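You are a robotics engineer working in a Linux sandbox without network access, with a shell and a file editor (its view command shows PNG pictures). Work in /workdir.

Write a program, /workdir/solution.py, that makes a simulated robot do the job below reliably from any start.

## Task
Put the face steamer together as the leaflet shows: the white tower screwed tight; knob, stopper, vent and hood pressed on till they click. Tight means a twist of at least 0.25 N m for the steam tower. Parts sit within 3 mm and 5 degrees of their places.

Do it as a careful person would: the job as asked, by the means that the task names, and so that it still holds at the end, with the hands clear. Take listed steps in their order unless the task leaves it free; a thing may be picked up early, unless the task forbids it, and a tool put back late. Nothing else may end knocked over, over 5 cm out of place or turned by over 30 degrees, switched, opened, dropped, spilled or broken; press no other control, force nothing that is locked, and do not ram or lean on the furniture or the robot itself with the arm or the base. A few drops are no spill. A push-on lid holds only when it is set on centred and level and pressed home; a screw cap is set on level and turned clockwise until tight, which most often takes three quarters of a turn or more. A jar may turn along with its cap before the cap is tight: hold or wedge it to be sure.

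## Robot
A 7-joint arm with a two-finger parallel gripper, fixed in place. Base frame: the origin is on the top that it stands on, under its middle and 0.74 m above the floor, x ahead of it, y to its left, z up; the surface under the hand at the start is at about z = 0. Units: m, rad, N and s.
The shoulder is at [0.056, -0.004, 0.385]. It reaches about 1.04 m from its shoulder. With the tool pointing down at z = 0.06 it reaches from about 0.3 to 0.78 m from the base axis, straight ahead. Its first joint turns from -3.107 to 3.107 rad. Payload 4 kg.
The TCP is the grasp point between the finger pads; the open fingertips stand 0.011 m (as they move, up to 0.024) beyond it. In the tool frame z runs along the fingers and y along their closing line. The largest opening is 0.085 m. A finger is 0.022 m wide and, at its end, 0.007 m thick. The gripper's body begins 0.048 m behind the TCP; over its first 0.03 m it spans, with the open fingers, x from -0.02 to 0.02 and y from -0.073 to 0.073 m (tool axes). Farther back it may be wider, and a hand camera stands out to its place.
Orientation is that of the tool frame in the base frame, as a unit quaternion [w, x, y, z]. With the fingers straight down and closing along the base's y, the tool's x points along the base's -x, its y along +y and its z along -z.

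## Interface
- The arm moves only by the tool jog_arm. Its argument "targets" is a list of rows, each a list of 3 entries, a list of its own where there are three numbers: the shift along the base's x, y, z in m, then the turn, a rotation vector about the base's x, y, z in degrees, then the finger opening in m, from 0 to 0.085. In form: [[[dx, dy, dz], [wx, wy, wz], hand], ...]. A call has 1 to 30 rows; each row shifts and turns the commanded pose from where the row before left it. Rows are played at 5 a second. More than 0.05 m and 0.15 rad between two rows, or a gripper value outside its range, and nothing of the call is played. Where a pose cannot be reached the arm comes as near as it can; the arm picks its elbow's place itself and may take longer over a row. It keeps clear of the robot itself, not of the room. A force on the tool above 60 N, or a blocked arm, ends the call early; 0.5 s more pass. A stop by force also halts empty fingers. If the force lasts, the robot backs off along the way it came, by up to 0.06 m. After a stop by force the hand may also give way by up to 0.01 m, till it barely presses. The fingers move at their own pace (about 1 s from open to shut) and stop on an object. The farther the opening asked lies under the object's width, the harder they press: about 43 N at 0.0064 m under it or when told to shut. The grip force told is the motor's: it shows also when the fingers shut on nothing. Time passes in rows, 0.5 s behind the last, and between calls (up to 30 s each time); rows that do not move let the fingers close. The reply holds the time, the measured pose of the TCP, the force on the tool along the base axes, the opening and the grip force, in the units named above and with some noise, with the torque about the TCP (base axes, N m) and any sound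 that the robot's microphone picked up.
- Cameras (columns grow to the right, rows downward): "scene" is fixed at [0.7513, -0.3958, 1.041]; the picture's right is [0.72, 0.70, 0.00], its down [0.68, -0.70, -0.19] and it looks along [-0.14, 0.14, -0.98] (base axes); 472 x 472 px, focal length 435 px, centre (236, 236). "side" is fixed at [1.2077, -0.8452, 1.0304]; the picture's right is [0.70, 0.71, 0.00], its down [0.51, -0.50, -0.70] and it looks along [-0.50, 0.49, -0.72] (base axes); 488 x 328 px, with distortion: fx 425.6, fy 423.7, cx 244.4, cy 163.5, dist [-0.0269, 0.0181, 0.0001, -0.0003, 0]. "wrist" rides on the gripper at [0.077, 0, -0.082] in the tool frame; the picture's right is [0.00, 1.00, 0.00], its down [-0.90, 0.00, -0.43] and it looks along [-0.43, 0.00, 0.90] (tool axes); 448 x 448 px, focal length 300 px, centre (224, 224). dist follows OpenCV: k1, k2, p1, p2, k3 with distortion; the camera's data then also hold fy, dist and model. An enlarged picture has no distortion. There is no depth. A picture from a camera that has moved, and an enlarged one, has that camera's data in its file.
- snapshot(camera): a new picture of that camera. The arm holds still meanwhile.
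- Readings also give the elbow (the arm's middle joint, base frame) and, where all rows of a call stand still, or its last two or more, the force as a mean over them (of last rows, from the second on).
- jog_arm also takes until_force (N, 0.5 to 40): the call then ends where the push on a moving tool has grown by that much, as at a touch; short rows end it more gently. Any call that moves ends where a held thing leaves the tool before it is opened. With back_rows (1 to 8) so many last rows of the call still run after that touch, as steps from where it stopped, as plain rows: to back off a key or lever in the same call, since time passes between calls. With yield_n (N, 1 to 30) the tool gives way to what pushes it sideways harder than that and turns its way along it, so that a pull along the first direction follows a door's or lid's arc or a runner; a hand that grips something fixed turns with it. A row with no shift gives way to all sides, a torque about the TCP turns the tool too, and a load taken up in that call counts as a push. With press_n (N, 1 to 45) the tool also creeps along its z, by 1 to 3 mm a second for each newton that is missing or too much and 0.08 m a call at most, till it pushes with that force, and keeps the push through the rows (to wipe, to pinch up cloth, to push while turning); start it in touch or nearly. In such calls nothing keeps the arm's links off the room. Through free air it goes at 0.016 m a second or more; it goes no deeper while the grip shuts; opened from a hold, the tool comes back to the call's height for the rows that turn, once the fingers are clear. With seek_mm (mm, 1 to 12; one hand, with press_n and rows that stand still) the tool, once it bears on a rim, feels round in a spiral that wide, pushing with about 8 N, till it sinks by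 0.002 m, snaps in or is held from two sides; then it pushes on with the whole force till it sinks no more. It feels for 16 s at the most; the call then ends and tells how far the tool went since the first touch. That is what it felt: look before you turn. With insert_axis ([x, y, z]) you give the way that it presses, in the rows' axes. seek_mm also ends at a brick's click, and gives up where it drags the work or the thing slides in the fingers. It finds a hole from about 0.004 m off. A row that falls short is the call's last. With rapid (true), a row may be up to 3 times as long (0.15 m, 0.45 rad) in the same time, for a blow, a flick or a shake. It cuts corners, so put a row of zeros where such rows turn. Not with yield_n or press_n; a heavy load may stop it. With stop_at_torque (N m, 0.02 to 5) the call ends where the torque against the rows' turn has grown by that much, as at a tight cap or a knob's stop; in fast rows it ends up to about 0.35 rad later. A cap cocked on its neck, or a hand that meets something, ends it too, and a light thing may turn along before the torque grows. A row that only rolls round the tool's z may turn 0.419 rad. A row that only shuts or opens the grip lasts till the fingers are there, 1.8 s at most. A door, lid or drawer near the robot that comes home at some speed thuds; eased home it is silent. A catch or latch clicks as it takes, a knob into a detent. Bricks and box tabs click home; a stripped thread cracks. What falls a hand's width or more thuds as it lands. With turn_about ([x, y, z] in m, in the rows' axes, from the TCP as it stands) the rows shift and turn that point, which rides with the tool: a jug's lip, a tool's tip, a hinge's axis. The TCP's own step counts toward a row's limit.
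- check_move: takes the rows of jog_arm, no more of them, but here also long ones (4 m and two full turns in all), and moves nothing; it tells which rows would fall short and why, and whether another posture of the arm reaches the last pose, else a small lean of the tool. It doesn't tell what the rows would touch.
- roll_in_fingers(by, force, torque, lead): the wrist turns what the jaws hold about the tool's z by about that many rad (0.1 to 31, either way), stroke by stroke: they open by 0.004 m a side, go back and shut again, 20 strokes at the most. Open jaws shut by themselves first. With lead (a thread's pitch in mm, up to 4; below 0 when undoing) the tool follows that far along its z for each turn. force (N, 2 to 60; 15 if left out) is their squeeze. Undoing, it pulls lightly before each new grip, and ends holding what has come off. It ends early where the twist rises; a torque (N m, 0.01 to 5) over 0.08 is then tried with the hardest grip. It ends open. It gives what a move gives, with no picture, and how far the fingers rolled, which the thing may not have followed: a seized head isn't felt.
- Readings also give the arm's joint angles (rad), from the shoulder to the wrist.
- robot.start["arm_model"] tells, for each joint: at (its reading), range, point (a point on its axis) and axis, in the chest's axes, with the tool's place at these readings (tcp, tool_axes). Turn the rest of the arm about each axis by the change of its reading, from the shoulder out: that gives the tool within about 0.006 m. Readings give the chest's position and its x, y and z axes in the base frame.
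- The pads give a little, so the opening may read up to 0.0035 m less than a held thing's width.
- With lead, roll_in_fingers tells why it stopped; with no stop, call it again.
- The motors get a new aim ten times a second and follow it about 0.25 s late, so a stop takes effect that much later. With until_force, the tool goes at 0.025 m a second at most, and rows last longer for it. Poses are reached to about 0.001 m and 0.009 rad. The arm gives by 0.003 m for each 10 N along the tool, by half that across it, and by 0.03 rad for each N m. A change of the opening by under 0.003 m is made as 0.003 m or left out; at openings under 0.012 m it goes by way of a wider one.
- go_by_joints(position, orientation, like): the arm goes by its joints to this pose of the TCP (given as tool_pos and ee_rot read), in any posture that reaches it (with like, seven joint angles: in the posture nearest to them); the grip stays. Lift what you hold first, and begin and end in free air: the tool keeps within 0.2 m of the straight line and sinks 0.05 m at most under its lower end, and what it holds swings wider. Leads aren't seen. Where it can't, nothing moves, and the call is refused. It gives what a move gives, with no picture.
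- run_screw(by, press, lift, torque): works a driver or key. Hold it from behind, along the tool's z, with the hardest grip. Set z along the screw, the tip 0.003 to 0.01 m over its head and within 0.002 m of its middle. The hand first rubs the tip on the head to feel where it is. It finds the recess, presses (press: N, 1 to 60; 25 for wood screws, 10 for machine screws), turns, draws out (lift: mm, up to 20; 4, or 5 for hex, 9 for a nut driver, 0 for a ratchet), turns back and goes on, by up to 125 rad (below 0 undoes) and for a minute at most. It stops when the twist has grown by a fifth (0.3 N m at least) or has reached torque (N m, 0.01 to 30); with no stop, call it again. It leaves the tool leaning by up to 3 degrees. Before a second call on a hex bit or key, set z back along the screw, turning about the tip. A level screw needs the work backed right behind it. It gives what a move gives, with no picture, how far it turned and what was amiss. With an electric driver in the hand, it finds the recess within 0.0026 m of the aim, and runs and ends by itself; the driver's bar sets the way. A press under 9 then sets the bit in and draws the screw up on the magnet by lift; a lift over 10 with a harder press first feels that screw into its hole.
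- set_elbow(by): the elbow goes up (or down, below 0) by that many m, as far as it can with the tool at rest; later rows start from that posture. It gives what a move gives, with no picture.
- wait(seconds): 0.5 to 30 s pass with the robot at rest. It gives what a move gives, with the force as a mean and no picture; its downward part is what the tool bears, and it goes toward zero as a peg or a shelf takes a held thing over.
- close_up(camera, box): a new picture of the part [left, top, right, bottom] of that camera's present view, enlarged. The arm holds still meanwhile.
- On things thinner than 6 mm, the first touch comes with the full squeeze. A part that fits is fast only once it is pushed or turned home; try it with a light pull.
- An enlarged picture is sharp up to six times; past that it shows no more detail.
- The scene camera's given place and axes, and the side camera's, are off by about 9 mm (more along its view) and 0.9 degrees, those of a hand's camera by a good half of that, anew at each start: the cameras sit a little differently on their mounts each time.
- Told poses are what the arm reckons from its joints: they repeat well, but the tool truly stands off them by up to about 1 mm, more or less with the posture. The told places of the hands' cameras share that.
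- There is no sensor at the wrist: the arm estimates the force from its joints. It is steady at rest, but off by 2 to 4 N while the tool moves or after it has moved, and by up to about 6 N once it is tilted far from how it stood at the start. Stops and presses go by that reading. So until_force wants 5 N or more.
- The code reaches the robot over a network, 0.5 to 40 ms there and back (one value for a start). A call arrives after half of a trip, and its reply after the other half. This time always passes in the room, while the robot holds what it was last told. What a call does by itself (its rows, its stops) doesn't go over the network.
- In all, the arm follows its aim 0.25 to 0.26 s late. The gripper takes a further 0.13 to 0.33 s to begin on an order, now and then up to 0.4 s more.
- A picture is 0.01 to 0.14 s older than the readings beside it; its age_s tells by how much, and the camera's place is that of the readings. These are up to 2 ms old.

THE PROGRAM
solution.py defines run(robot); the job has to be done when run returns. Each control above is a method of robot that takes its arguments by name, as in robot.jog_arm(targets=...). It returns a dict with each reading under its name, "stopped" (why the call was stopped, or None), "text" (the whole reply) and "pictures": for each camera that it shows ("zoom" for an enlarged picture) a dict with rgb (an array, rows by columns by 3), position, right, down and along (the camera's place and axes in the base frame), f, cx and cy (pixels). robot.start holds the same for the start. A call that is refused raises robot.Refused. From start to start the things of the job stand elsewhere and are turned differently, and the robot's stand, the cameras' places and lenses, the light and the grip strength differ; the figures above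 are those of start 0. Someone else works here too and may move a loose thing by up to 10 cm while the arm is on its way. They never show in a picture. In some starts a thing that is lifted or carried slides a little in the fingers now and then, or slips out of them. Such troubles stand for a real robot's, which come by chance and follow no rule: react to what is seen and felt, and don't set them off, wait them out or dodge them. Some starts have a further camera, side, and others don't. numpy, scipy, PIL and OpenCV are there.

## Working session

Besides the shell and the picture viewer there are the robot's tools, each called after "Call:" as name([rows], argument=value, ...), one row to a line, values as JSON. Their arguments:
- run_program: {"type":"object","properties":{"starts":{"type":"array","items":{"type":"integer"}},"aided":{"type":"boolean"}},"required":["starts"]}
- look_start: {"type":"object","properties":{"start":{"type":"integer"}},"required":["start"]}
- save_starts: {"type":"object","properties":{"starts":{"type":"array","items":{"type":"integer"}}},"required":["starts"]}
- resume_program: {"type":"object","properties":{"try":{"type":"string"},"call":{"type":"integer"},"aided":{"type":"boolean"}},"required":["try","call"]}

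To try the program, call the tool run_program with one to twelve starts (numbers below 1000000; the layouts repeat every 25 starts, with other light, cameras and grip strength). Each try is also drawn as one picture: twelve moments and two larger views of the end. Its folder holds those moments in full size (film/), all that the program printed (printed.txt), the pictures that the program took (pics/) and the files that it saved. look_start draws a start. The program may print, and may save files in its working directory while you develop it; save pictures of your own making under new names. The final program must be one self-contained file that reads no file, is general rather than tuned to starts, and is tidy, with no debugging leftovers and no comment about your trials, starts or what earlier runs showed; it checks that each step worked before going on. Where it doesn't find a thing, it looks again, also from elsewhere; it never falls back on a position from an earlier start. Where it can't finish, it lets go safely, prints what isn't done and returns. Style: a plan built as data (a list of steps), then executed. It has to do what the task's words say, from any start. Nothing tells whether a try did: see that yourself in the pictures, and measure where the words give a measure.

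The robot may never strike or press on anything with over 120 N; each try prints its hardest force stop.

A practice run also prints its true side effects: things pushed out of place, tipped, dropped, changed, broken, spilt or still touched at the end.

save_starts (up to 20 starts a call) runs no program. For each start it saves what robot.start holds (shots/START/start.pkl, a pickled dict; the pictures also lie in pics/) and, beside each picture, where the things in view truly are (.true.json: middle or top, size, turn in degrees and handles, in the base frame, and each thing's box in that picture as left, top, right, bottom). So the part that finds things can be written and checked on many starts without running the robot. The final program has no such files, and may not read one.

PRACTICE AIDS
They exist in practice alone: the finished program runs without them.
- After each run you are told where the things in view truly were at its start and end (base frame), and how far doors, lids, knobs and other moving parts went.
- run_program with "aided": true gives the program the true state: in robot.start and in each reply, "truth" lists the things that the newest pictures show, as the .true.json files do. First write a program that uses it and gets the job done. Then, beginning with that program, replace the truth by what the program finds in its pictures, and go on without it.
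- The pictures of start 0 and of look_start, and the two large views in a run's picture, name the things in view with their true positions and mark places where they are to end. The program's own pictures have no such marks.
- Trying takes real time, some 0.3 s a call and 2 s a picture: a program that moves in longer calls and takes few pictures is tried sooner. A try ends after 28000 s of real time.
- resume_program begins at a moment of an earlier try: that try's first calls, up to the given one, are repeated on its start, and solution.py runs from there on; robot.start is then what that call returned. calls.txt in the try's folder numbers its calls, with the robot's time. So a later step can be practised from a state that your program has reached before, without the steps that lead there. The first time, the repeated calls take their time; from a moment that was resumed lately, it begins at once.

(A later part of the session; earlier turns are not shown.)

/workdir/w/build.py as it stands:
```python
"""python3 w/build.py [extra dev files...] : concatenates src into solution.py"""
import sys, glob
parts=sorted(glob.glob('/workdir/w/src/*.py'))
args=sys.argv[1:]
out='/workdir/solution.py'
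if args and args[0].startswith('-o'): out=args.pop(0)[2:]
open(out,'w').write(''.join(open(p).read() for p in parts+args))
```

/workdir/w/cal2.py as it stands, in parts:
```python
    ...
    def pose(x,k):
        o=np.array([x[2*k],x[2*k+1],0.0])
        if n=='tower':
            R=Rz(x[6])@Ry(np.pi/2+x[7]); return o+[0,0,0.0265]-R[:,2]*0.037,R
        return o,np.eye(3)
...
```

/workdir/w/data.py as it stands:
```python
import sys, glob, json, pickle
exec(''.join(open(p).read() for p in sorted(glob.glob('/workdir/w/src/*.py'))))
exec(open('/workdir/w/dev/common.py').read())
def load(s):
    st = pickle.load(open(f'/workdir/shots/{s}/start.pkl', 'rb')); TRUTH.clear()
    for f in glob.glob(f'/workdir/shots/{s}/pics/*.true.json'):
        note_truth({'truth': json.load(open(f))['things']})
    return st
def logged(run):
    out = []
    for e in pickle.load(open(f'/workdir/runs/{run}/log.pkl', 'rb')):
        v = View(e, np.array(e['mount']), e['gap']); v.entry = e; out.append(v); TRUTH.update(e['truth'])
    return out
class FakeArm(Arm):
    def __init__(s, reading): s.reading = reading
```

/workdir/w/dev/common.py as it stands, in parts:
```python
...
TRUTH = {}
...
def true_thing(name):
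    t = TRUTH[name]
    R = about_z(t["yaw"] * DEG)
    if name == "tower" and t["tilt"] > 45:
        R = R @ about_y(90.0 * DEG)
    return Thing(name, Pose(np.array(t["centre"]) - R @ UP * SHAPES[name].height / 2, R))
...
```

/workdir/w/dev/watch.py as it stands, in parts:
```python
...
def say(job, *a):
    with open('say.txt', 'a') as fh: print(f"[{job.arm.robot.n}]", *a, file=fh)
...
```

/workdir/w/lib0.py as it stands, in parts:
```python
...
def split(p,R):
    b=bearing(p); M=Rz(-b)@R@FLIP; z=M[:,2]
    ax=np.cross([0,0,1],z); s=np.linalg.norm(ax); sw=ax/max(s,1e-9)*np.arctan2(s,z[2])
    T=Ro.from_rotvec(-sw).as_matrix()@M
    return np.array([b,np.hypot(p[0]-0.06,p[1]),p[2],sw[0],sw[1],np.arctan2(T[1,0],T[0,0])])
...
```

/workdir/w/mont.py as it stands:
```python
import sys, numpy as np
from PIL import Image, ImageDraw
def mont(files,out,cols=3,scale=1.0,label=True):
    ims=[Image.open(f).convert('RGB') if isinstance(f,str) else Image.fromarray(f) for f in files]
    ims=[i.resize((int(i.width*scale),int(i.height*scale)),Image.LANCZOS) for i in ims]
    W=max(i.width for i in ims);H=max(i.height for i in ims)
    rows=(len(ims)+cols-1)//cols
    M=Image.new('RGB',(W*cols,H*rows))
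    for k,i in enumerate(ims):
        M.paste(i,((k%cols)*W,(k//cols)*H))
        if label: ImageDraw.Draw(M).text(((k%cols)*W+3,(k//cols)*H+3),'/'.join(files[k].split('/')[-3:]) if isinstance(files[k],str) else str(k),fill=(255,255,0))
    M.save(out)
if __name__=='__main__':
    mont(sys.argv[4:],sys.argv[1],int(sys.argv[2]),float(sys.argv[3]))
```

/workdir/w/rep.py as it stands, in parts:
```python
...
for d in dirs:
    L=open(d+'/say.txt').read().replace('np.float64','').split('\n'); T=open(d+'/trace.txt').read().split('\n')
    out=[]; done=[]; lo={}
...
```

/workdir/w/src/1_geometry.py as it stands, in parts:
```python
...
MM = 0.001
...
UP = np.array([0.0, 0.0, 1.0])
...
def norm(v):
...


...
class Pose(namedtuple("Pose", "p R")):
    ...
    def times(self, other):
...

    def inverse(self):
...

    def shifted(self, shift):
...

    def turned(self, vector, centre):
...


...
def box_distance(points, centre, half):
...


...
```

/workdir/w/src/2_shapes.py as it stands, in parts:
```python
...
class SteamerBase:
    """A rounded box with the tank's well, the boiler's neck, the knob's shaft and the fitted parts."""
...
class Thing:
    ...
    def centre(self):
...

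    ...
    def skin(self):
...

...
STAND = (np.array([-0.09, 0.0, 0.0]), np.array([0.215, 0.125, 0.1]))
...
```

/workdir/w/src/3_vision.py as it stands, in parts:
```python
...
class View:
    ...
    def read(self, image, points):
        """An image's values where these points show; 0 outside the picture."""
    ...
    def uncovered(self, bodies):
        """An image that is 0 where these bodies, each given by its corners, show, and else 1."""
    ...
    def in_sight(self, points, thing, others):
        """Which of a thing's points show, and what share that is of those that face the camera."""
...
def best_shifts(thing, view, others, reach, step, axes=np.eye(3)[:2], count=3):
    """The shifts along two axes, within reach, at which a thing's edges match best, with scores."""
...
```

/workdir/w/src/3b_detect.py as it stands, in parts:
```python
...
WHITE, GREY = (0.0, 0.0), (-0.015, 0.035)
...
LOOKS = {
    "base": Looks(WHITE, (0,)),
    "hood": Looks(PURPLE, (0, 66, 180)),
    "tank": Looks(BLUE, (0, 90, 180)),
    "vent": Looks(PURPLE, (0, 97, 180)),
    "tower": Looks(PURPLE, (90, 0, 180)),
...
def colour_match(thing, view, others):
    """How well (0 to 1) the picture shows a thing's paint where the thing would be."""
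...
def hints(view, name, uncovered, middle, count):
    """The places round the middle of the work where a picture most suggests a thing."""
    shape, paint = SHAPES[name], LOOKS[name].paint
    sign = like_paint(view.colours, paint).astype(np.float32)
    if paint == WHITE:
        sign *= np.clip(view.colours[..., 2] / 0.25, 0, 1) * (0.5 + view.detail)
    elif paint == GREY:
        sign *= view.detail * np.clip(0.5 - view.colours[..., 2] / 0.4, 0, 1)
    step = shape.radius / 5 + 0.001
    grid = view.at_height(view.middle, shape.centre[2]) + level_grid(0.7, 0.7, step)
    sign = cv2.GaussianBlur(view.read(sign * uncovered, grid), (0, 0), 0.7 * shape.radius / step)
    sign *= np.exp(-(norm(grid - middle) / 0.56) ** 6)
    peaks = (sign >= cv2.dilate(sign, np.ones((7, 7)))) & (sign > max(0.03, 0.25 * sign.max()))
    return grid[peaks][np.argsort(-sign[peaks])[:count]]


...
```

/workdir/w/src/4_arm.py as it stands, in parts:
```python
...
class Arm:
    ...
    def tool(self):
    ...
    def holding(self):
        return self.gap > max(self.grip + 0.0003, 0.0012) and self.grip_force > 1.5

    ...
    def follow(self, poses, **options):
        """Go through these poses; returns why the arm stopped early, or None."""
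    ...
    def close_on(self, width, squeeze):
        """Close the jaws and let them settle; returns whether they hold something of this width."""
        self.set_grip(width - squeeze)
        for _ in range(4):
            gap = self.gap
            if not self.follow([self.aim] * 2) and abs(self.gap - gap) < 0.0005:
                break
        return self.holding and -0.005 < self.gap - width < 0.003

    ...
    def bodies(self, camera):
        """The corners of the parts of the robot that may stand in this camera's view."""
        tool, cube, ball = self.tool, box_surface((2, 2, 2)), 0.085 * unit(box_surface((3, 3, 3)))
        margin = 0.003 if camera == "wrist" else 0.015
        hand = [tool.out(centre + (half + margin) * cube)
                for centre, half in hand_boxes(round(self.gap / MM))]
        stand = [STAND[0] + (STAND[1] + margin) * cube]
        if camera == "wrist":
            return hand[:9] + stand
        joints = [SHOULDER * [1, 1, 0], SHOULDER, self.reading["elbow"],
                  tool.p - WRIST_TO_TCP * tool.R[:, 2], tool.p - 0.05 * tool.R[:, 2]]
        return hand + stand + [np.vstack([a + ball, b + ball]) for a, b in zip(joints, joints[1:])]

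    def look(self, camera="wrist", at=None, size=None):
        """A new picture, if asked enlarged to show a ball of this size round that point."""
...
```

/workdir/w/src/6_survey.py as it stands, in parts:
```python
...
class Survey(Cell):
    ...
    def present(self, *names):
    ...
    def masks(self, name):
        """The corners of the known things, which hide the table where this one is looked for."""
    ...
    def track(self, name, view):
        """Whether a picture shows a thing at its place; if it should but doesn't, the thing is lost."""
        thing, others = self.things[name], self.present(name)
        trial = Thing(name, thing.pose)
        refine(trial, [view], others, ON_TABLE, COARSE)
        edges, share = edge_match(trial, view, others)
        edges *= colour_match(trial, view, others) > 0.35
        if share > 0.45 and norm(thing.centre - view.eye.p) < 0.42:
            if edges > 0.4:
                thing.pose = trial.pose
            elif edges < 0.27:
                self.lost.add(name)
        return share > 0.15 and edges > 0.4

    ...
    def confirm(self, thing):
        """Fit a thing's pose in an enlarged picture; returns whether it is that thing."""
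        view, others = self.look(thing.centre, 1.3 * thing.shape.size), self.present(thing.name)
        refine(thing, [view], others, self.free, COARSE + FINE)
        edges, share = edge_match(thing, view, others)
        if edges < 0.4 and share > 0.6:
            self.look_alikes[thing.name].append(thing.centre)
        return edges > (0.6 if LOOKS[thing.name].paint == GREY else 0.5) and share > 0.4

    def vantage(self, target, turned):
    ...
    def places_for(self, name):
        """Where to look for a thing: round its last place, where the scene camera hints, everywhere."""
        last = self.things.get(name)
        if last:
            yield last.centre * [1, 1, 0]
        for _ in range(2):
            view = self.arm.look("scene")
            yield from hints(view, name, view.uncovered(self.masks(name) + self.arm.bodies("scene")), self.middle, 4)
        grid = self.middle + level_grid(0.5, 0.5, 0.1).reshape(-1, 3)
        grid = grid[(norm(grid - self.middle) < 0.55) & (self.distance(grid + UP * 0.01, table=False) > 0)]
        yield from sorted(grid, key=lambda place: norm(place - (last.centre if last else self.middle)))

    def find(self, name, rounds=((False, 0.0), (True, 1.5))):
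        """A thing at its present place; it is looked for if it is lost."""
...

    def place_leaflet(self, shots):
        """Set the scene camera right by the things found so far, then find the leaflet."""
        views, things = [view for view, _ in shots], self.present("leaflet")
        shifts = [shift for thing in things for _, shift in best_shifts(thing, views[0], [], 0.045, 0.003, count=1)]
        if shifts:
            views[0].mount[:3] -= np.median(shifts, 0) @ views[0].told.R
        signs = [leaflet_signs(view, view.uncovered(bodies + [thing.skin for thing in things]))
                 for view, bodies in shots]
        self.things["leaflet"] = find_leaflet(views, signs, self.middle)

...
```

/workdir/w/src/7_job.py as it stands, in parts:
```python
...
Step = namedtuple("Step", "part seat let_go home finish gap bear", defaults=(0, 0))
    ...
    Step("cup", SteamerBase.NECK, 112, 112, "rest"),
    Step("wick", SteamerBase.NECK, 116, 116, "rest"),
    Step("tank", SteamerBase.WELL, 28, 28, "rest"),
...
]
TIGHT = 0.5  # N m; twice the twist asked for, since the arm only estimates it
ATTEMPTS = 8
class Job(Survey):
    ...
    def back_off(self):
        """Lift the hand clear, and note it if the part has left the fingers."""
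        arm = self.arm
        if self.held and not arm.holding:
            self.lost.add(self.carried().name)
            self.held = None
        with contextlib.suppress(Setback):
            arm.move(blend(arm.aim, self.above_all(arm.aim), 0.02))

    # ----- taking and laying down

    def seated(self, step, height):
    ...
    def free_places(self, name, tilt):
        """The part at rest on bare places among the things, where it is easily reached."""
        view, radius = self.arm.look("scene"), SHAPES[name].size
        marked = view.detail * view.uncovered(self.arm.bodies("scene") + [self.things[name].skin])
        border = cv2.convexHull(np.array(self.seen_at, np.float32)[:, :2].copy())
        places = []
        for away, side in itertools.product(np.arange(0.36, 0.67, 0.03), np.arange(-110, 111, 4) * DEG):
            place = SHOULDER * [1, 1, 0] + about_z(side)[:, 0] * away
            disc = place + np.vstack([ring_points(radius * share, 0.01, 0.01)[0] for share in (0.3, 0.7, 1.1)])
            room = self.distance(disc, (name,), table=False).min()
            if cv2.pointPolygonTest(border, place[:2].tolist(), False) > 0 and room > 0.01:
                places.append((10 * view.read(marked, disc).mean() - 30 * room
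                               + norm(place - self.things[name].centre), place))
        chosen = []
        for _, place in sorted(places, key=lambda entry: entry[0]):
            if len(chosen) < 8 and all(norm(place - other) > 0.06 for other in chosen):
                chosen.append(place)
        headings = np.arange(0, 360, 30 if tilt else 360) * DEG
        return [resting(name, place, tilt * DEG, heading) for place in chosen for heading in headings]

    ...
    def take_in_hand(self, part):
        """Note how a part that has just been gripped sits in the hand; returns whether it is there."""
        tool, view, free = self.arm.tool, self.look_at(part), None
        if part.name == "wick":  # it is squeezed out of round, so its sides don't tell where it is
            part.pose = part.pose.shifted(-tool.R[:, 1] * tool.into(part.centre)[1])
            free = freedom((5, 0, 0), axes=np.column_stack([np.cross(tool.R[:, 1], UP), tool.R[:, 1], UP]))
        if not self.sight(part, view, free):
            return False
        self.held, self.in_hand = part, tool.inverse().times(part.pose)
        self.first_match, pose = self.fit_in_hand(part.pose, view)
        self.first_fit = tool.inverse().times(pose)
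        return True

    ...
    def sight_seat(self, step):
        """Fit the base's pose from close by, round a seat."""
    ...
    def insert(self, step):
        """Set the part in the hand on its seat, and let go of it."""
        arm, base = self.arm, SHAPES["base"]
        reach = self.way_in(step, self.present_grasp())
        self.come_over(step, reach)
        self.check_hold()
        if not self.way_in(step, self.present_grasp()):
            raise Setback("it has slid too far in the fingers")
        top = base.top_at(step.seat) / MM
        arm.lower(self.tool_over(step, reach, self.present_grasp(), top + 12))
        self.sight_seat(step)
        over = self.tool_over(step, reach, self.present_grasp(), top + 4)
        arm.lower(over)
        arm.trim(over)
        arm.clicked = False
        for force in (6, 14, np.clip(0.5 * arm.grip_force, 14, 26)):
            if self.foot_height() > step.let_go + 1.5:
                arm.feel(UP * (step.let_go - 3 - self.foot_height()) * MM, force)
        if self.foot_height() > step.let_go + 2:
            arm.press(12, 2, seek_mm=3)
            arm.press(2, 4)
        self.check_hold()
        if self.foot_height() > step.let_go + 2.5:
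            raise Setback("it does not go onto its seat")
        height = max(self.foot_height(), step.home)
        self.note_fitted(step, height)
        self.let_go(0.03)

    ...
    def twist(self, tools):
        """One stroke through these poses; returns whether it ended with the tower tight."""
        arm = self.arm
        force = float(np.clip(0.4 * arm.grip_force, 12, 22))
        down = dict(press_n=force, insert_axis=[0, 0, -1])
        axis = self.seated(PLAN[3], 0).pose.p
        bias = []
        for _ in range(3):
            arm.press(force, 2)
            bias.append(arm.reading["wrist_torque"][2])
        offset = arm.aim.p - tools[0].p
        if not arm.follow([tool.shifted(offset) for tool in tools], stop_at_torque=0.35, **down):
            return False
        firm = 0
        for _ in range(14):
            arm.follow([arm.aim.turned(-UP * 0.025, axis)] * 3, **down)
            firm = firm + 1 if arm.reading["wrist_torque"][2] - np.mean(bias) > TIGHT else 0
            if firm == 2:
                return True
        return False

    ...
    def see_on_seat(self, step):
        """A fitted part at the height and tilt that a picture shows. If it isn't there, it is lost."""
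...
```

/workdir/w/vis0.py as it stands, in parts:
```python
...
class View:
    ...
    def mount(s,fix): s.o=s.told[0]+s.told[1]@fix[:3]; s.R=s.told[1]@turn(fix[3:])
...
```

```bash
cd /workdir; sed -n '/DONE vent/,$p' runs/031_start5/say.txt | sed 's/np.float64//g' | cut -c1-170 | head -30; awk '$1>=716 && $1<=724' runs/031_start5/trace.txt | cut -c1-200; grep -h "sight hood.*gap 0.00" runs/03*/say.txt
```

```text
[711] DONE vent 1076.8 cpu 153
[711] PICK hood cost 0.00 lean 0 tool 0 [0.701 0.3   0.079] [  0.  -51.3  79. ] 0.022
[716] sight hood [0.72 0.81] err[ 0 -1  0] tilt0/0 gap 0.0219 0.1
[718] sight hood [0.69 0.62] err[ 0 -1  0] tilt0/0 gap 0.0219 0.1
[722] sight hood [0.67 0.57] err[-1  0  0] tilt0/0 gap 0.0041 39.5
[722] in hand hood [  0.2 -51.6  78.2] [-0.1  0.   0.3]
[724] BACK OFF the arm did not get where it should (stopped in row 1: the held thing left the tool; the commanded pose is now the measured one)
[725] visit [0.69 0.35 0.  ] True ['hood', 'tower']
[728] confirm hood True [0.63 0.77] err[0 0 0] tilt0/0
[728] PICK hood cost 0.00 lean 0 tool 0 [0.706 0.276 0.079] [  0.  -51.3  79. ] 0.022
[732] sight hood [0.72 0.81] err[0 0 0] tilt0/0 gap 0.0219 0.0
[734] sight hood [0.7  0.64] err[0 0 0] tilt0/0 gap 0.0219 0.0
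[738] sight hood [0.66 0.58] err[0 0 0] tilt0/0 gap 0.0041 38.2
[738] in hand hood [ -0.1 -50.4  79. ] [-0.1  0.   0.2]
[743] hold hood [0.53 0.59] 0.66 slid [0. 0. 0.] [0. 0. 0.] err[-1 -1  0] tilt0/0 foot 172.2 [0.172, 0.238] 0.0041 38.8
[745] seat [0.75 0.55] err[-1 -1] tilt0/0
[748] hold hood [0.54 0.47] 0.66 slid [0. 0. 0.] [0. 0. 0.] err[ 0 -1  0] tilt0/0 foot 128.2 [0.128, 0.194] 0.0041 38.7
[754] seat [0.6  0.85] err[ 0 -1] tilt0/0
[755] on seat hood [0.68 0.51] z 127.4 tilt 0.2 true [0.128, 0.194] 0
[766] seat [0.6  0.83] err[ 0 -1] tilt0/0
[767] on seat hood [0.67 0.53] z 126.5 tilt 0.3 true [0.127, 0.193] 0
[767] DONE hood 1146.6 cpu 159
[767] BACK OFF None
716 close_up    {'camera': 'wrist'} | tNone p0 FNone MNone gNone None q0 
717 jog_arm 3 [ -0.1   0.3 -35. ] 0.022 {'until_force': 9} | t1088.2 p[700.7 299.2  78.3] F[0.4, -0.5, -0.8] M[-0.09, -0.06, -0.08] g0.0219 0.1 q[ 0.45  1.34  0.05  0.54 -0.05  1.27 -0.16] []
718 close_up    {'camera': 'wrist'} | tNone p0 FNone MNone gNone None q0 
719 jog_arm 1 [0. 0. 0.] 0.008  | t1089.4 p[700.7 299.2  78.5] F[0.3, -0.4, -0.7] M[-0.11, -0.05, -0.08] g0.0081 0.0 q[ 0.45  1.34  0.05  0.54 -0.05  1.27 -0.16] ['mean force: [0.25, -0.52, -0.74]']
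720 jog_arm 1 [0. 0. 0.] 0.0  | t1090.7 p[700.7 299.2  78.5] F[0.4, -0.5, -0.5] M[-0.07, -0.05, -0.08] g0.0041 39.2 q[ 0.45  1.34  0.05  0.54 -0.05  1.27 -0.16] ['mean force: [0.3, -0.45, -0.68]']
721 jog_arm 2 [0. 0. 0.] 0.0  | t1091.6 p[700.7 299.2  78.5] F[0.3, -0.4, -0.6] M[-0.09, -0.04, -0.08] g0.0041 39.5 q[ 0.45  1.34  0.05  0.54 -0.05  1.27 -0.16] ['mean force: [0.31, -0.54, -0.63]']
722 close_up    {'camera': 'wrist'} | tNone p0 FNone MNone gNone None q0 
723 jog_arm 3 [ 0.  0. 30.] 0.0  | t1092.9 p[700.7 299.4 108.3] F[-0.2, 0.1, -0.6] M[-0.15, -0.18, -0.17] g0.0 11.4 q[ 0.45  1.3   0.05  0.53 -0.04  1.32 -0.16] []
724 jog_arm 12 [-274.6  -66.5  141.5] 0.0  | t1093.8 p[700.6 299.2 116.9] F[-0.9, -0.3, -0.6] M[-0.08, -0.25, -0.14] g0.0 34.7 q[ 0.45  1.28  0.05  0.54 -0.04  1.33 -0.16] ['stopped in row 1: the held
[498] sight hood [0.69 0.48] err[0 1 0] tilt0/0 gap 0.0032 38.6
[598] sight hood [0.76 0.62] err[-1 -1  0] tilt0/0 gap 0.0035 52.6
[535] sight hood [0.63 0.47] err[0 0 0] tilt0/0 gap 0.0039 53.2
[503] sight hood [0.74 0.52] err[0 0 0] tilt0/0 gap 0.0035 37.9
[676] sight hood [0.58 0.61] err[ 0 -1 -1] tilt0/1 gap 0.0032 46.4
[722] sight hood [0.67 0.57] err[-1  0  0] tilt0/0 gap 0.0041 39.5
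[738] sight hood [0.66 0.58] err[0 0 0] tilt0/0 gap 0.0041 38.2
[504] sight hood [0.76 0.62] err[0 0 0] tilt0/0 gap 0.004 52.9
```

```bash
cd /workdir; grep -H "confirm" runs/03*/say.txt runs/029*/say.txt runs/028*/say.txt | python3 -c "
import sys,re
for l in sys.stdin:
    m=re.search(r'runs/(\w+)/say.txt:\[(\d+)\] confirm (\w+) (\w+) \[(\S+) +(\S+) *\] err\[([^\]]*)\]',l)
    if not m: continue
    e=max(abs(int(x)) for x in m.group(7).split())
    if e>8 and float(m.group(5))>0.45 and float(m.group(6))>0.4: print(m.group(3),m.group(5),m.group(6),'runs/%s/%04d_confirm_%s.jpg'%(m.group(1),int(m.group(2)),m.group(3)))
" | sort -k2 -r | tee /tmp/f.txt | head -20; grep -h "\] sight" runs/03*/say.txt | python3 -c "
import sys,re,collections
D=collections.defaultdict(list)
for l in sys.stdin:
    m=re.search(r'sight (\w+) \[(\S+) +(\S+) *\].*gap (\S+) (\S+)',l)
    D[m.group(1),float(m.group(5))>1].append(float(m.group(2)))
for k in sorted(D): print(k,sorted(D[k])[:4],max(D[k]))
"; python3 w/mont.py w/a.png 4 0.4 $(head -12 /tmp/f.txt | cut -d' ' -f4)
```

```text
stopper 0.59 0.74 runs/031_start8/0042_confirm_stopper.jpg
base 0.55 0.63 runs/031_start3/0260_confirm_base.jpg
base 0.54 0.63 runs/031_start3/0338_confirm_base.jpg
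base 0.54 0.63 runs/031_start3/0289_confirm_base.jpg
stopper 0.53 1. runs/029_start10/0064_confirm_stopper.jpg
cup 0.49 0.57 runs/031_start3/0257_confirm_cup.jpg
base 0.49 0.5 runs/029_start0/0005_confirm_base.jpg
cup 0.48 0.63 runs/031_start3/0334_confirm_cup.jpg
filter 0.46 0.68 runs/031_start8/0040_confirm_filter.jpg
('cup', False) [0.66, 0.67, 0.67, 0.69] 0.78
('cup', True) [0.61, 0.63, 0.65, 0.68] 0.71
('filter', False) [0.47, 0.59, 0.64, 0.68] 0.81
('filter', True) [0.55, 0.65, 0.68, 0.69] 0.79
('hood', False) [0.59, 0.63, 0.65, 0.69] 0.81
('hood', True) [0.58, 0.63, 0.66, 0.67] 0.76
('knob', False) [0.69, 0.71, 0.72, 0.73] 0.83
('knob', True) [0.52, 0.58, 0.63, 0.64] 0.71
('seal', False) [0.7, 0.73, 0.73, 0.74] 0.83
('seal', True) [0.48, 0.71, 0.76, 0.76] 0.8
('stopper', False) [0.65, 0.66, 0.68, 0.71] 0.8
('stopper', True) [0.58, 0.61, 0.62, 0.63] 0.68
('tank', False) [0.59, 0.65, 0.65, 0.66] 0.75
('tank', True) [0.58, 0.62, 0.64, 0.67] 0.68
('tower', False) [0.49, 0.5, 0.52, 0.54] 0.75
('tower', True) [0.47, 0.53, 0.54, 0.55] 0.72
('vent', False) [0.6, 0.6, 0.62, 0.63] 0.71
('vent', True) [0.57, 0.57, 0.6, 0.64] 0.7
('wick', False) [0.02, 0.8, 0.81, 0.81] 0.92
('wick', True) [0.45, 0.47, 0.51, 0.51] 0.62grep: runs/028*/say.txt: No such file or directory
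```

View /workdir/w/a.png

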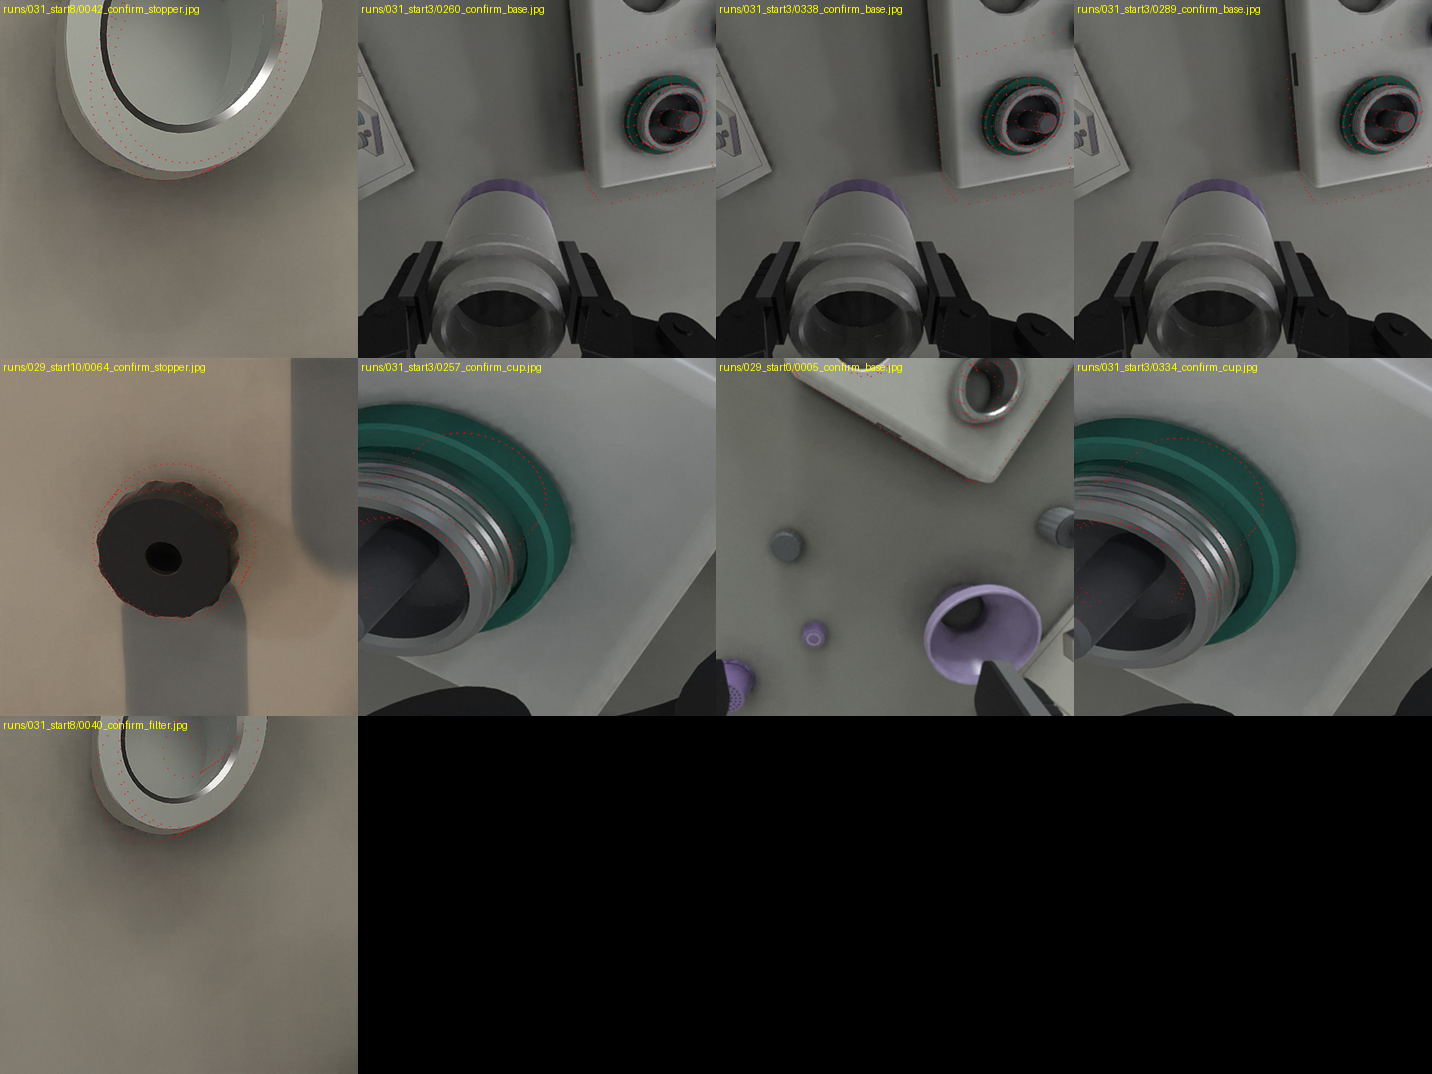

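```bash
cd /workdir; grep "\[64\]" runs/029_start10/say.txt; cat > w/t.py <<'EOF'
exec(open('/workdir/w/data.py').read())
import re
for run in sorted(glob.glob('/workdir/runs/029*')+glob.glob('/workdir/runs/031*')):
    V={v.entry['n']:v for v in logged(run.split('/')[-1])}
    out=[]
    for l in open(run+'/say.txt'):
        m=re.search(r'\[(\d+)\] confirm (stopper|filter|cup) (\w+) \[(\S+) +(\S+) *\] err\[([^\]]*)\]',l)
        if m and float(m.group(4))>0.5 and float(m.group(5))>0.7:
            v=V[int(m.group(1))]; TRUTH.update(v.entry['truth']); t=true_thing(m.group(2)); t.pose=t.pose.shifted(np.array([int(x) for x in m.group(6).split()])*MM)
            pts=t.skin[::3]; s,_=v.in_sight(pts,t,[])
            out.append((m.group(2),m.group(3)[0],np.median(v.read(v.colours,pts[s]),0)[2].round(2), int(np.median(v.read(v.rgb.astype(np.float32),pts[s]))), t.centre.round(2) if m.group(3)=='False' else ''))
    print(run[-12:],out)
EOF
python3 w/t.py | sed 's/np.float32//g'
```

```text
[64] confirm stopper True [0.53 1.  ] err[-1025   -49   -13] tilt0/0
s/029_start0 [('filter', 'T', (-0.26), 67, ''), ('stopper', 'T', (-0.24), 71, ''), ('cup', 'T', (-0.23), 83, '')]
/029_start10 [('cup', 'T', (-0.3), 90, ''), ('stopper', 'T', (-0.38), 73, ''), ('filter', 'T', (-0.42), 80, '')]
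s/029_start2 [('stopper', 'T', (-0.18), 77, ''), ('filter', 'T', (-0.29), 78, ''), ('cup', 'T', (-0.19), 87, '')]
s/029_start8 [('cup', 'T', (-0.07), 93, ''), ('filter', 'T', (-0.18), 89, ''), ('stopper', 'T', (-0.28), 78, '')]
s/031_start1 [('stopper', 'T', (-0.28), 72, ''), ('cup', 'T', (-0.03), 83, ''), ('filter', 'T', (-0.2), 89, ''), ('filter', 'T', (-0.11), 94, '')]
/031_start10 [('cup', 'T', (-0.3), 83, ''), ('stopper', 'T', (-0.25), 61, ''), ('filter', 'T', (-0.45), 79, '')]
s/031_start2 [('stopper', 'T', (-0.17), 85, ''), ('filter', 'T', (-0.27), 87, ''), ('cup', 'T', (-0.17), 78, '')]
s/031_start3 [('stopper', 'T', (-0.26), 77, ''), ('filter', 'T', (-0.24), 82, ''), ('cup', 'T', (-0.08), 82, ''), ('cup', 'T', (-0.06), 76, ''), ('cup', 'T', (-0.06), 73, '')]
s/031_start5 [('stopper', 'T', (-0.23), 69, ''), ('filter', 'T', (-0.24), 66, ''), ('cup', 'T', (-0.03), 76, '')]
s/031_start8 [('stopper', 'F', (0.21), 137, array([0.59, 0.3 , 0.01])), ('filter', 'T', (-0.18), 86, ''), ('stopper', 'T', (-0.28), 78, '')]
```

```bash
cd /workdir; python3 w/mont.py w/a.png 3 0.56 runs/031_start2/0033_confirm_hood.jpg runs/031_start2/0041_confirm_hood.jpg runs/031_start5/0767_on_hood.jpg runs/031_start5/0732_sight_hood.jpg $(ls runs/031_start2/*on_hood.jpg | tail -1) $(ls runs/031_start8/*on_hood.jpg | tail -1)
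```

```text
(no output)
```

View /workdir/w/a.png

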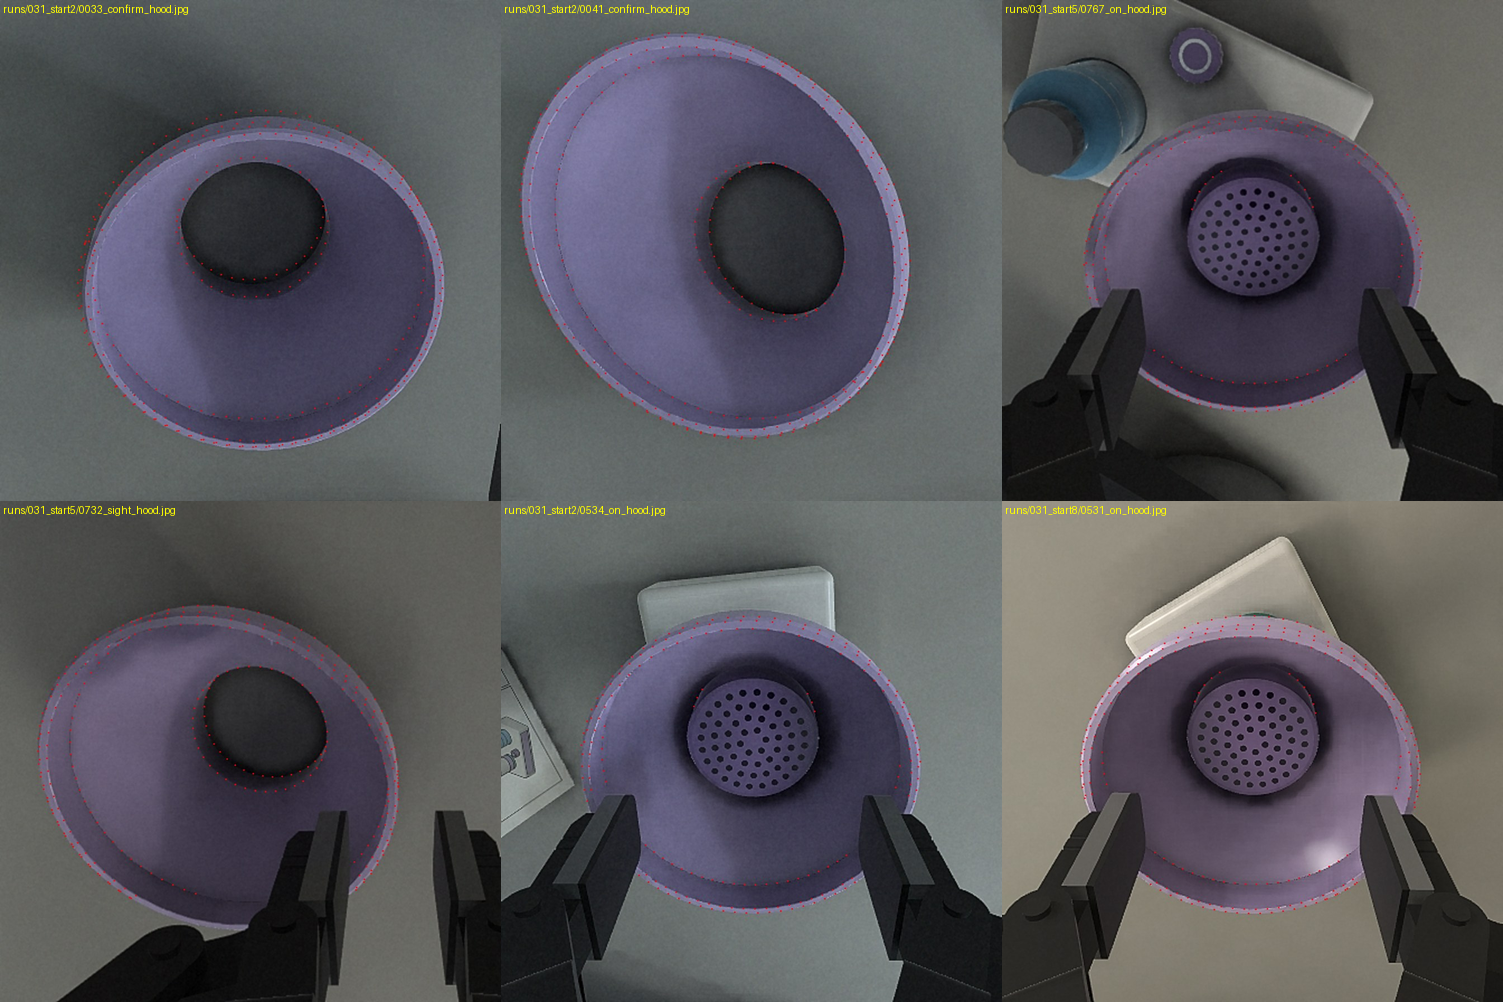

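```bash
cd /workdir; cat > w/ed.py <<'EOF'
def sub(path, old, new, count=1):
    path='/workdir/w/src/'+path
    s=open(path).read()
    assert s.count(old)>=1, ('missing',path,old)
    assert count!=1 or s.count(old)==1, ('ambiguous',path,old)
    open(path,'w').write(s.replace(old,new))
EOF
cat > w/t.py <<'EOF'
from ed import sub
sub('4_arm.py',"return self.gap > max(self.grip + 0.0003, 0.0012) and self.grip_force > 1.5","return self.gap > 0.0012 and self.grip_force > 1.2")
sub('4_arm.py',"return self.holding and -0.005 < self.gap - width < 0.003","return self.holding and -0.007 < self.gap - width < 0.003")
sub('4_arm.py',"""        stand = [STAND[0] + (STAND[1] + margin) * cube]
        if camera == "wrist":
            return hand[:9] + stand
""","""        if camera == "wrist":
            return hand[:9]
""")
sub('4_arm.py',"return hand + stand + [np","return hand + [np")
sub('3b_detect.py',"    sign *= np.exp(-(norm(grid - middle) / 0.56) ** 6)\n","    sign *= np.exp(-(norm(grid - middle) / 0.56) ** 6) * (box_distance(grid, *STAND) > 0.01)\n")
sub('7_job.py','Step("wick", SteamerBase.NECK, 116, 116, "rest")','Step("wick", SteamerBase.NECK, 118.5, 116, "rest")')
sub('6_survey.py','        edges *= colour_match(trial, view, others) > 0.35\n','        edges *= edges > 0.6 or colour_match(trial, view, others) > 0.35\n')
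sub('6_survey.py','''        return edges > (0.6 if LOOKS[thing.name].paint == GREY else 0.5) and share > 0.4
''','''        needed = (0.6 if LOOKS[thing.name].paint == GREY else 0.5) + 0.25 * (1 - share)
        return edges > needed and share > 0.5
''')
sub('6_survey.py','''            view = self.arm.look("scene")
            yield from hints(view, name, view.uncovered(self.masks(name) + self.arm.bodies("scene")), self.middle, 4)
''','''            view, robot = self.arm.look("scene"), self.arm.bodies("scene")
            self.align(view, robot)
            yield from hints(view, name, view.uncovered(self.masks(name) + robot), self.middle, 4)
''')
sub('6_survey.py','''    def place_leaflet(self, shots):
        """Set the scene camera right by the things found so far, then find the leaflet."""
        views, things = [view for view, _ in shots], self.present("leaflet")
        shifts = [shift for thing in things for _, shift in best_shifts(thing, views[0], [], 0.045, 0.003, count=1)]
        if shifts:
            views[0].mount[:3] -= np.median(shifts, 0) @ views[0].told.R
''','''    def align(self, view, robot):
        """Set the scene camera's place right by the known things that the robot doesn't hide."""
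        clear = view.uncovered(robot)
        shifts = [shift for thing in self.present("leaflet") if view.read(clear, thing.skin).mean() > 0.7
                  for _, shift in best_shifts(thing, view, [], 0.045, 0.003, count=1)]
        if shifts:
            view.mount[:3] -= np.median(shifts, 0) @ view.told.R

    def place_leaflet(self, shots):
        """Find the leaflet in these pictures, the first and last of them from the scene camera."""
        views, things = [view for view, _ in shots], self.present("leaflet")
        self.align(*shots[0])
        self.align(*shots[-1])
''')
sub('7_job.py','''        self.held, self.in_hand = part, tool.inverse().times(part.pose)
''','''        self.lost.discard(part.name)
        self.held, self.in_hand = part, tool.inverse().times(part.pose)
''')
EOF
python3 w/t.py; grep -n "self.middle" w/src/6_survey.py | head -3
```

```text
69:        places = hints(view, name, uncovered, self.middle, {GREY: 8, WHITE: 4}.get(looks.paint, 3))
113:            yield from hints(view, name, view.uncovered(self.masks(name) + robot), self.middle, 4)
114:        grid = self.middle + level_grid(0.5, 0.5, 0.1).reshape(-1, 3)
```

```bash
cd /workdir; cat > w/t.py <<'EOF'
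from ed import sub
sub('7_job.py','''        firm = 0
        for _ in range(14):
            arm.follow([arm.aim.turned(-UP * 0.025, axis)] * 3, **down)
            firm = firm + 1 if arm.reading["wrist_torque"][2] - np.mean(bias) > TIGHT else 0
            if firm == 2:
                return True
''','''        firm = []
        for _ in range(14):
            arm.follow([arm.aim.turned(-UP * 0.025, axis)] * 3, **down)
            firm.append(arm.reading["wrist_torque"][2] - np.mean(bias) > TIGHT)
            if sum(firm[-6:]) == 4:
                return True
''')
sub('7_job.py','TIGHT = 0.5  # N m; twice the twist asked for, since the arm only estimates it','TIGHT = 0.4  # N m; more than is asked for, since the arm only estimates it')
sub('7_job.py','''        self.sight_seat(step)
        part = self.see_on_seat(step)
        if part.pose''','''        with contextlib.suppress(Setback):
            self.sight_seat(step)
        self.find("base")
        part = self.see_on_seat(step)
        if part.pose''')
EOF
python3 w/t.py; python3 w/build.py w/dev/common.py w/dev/watch.py
```

```text
(no output)
```

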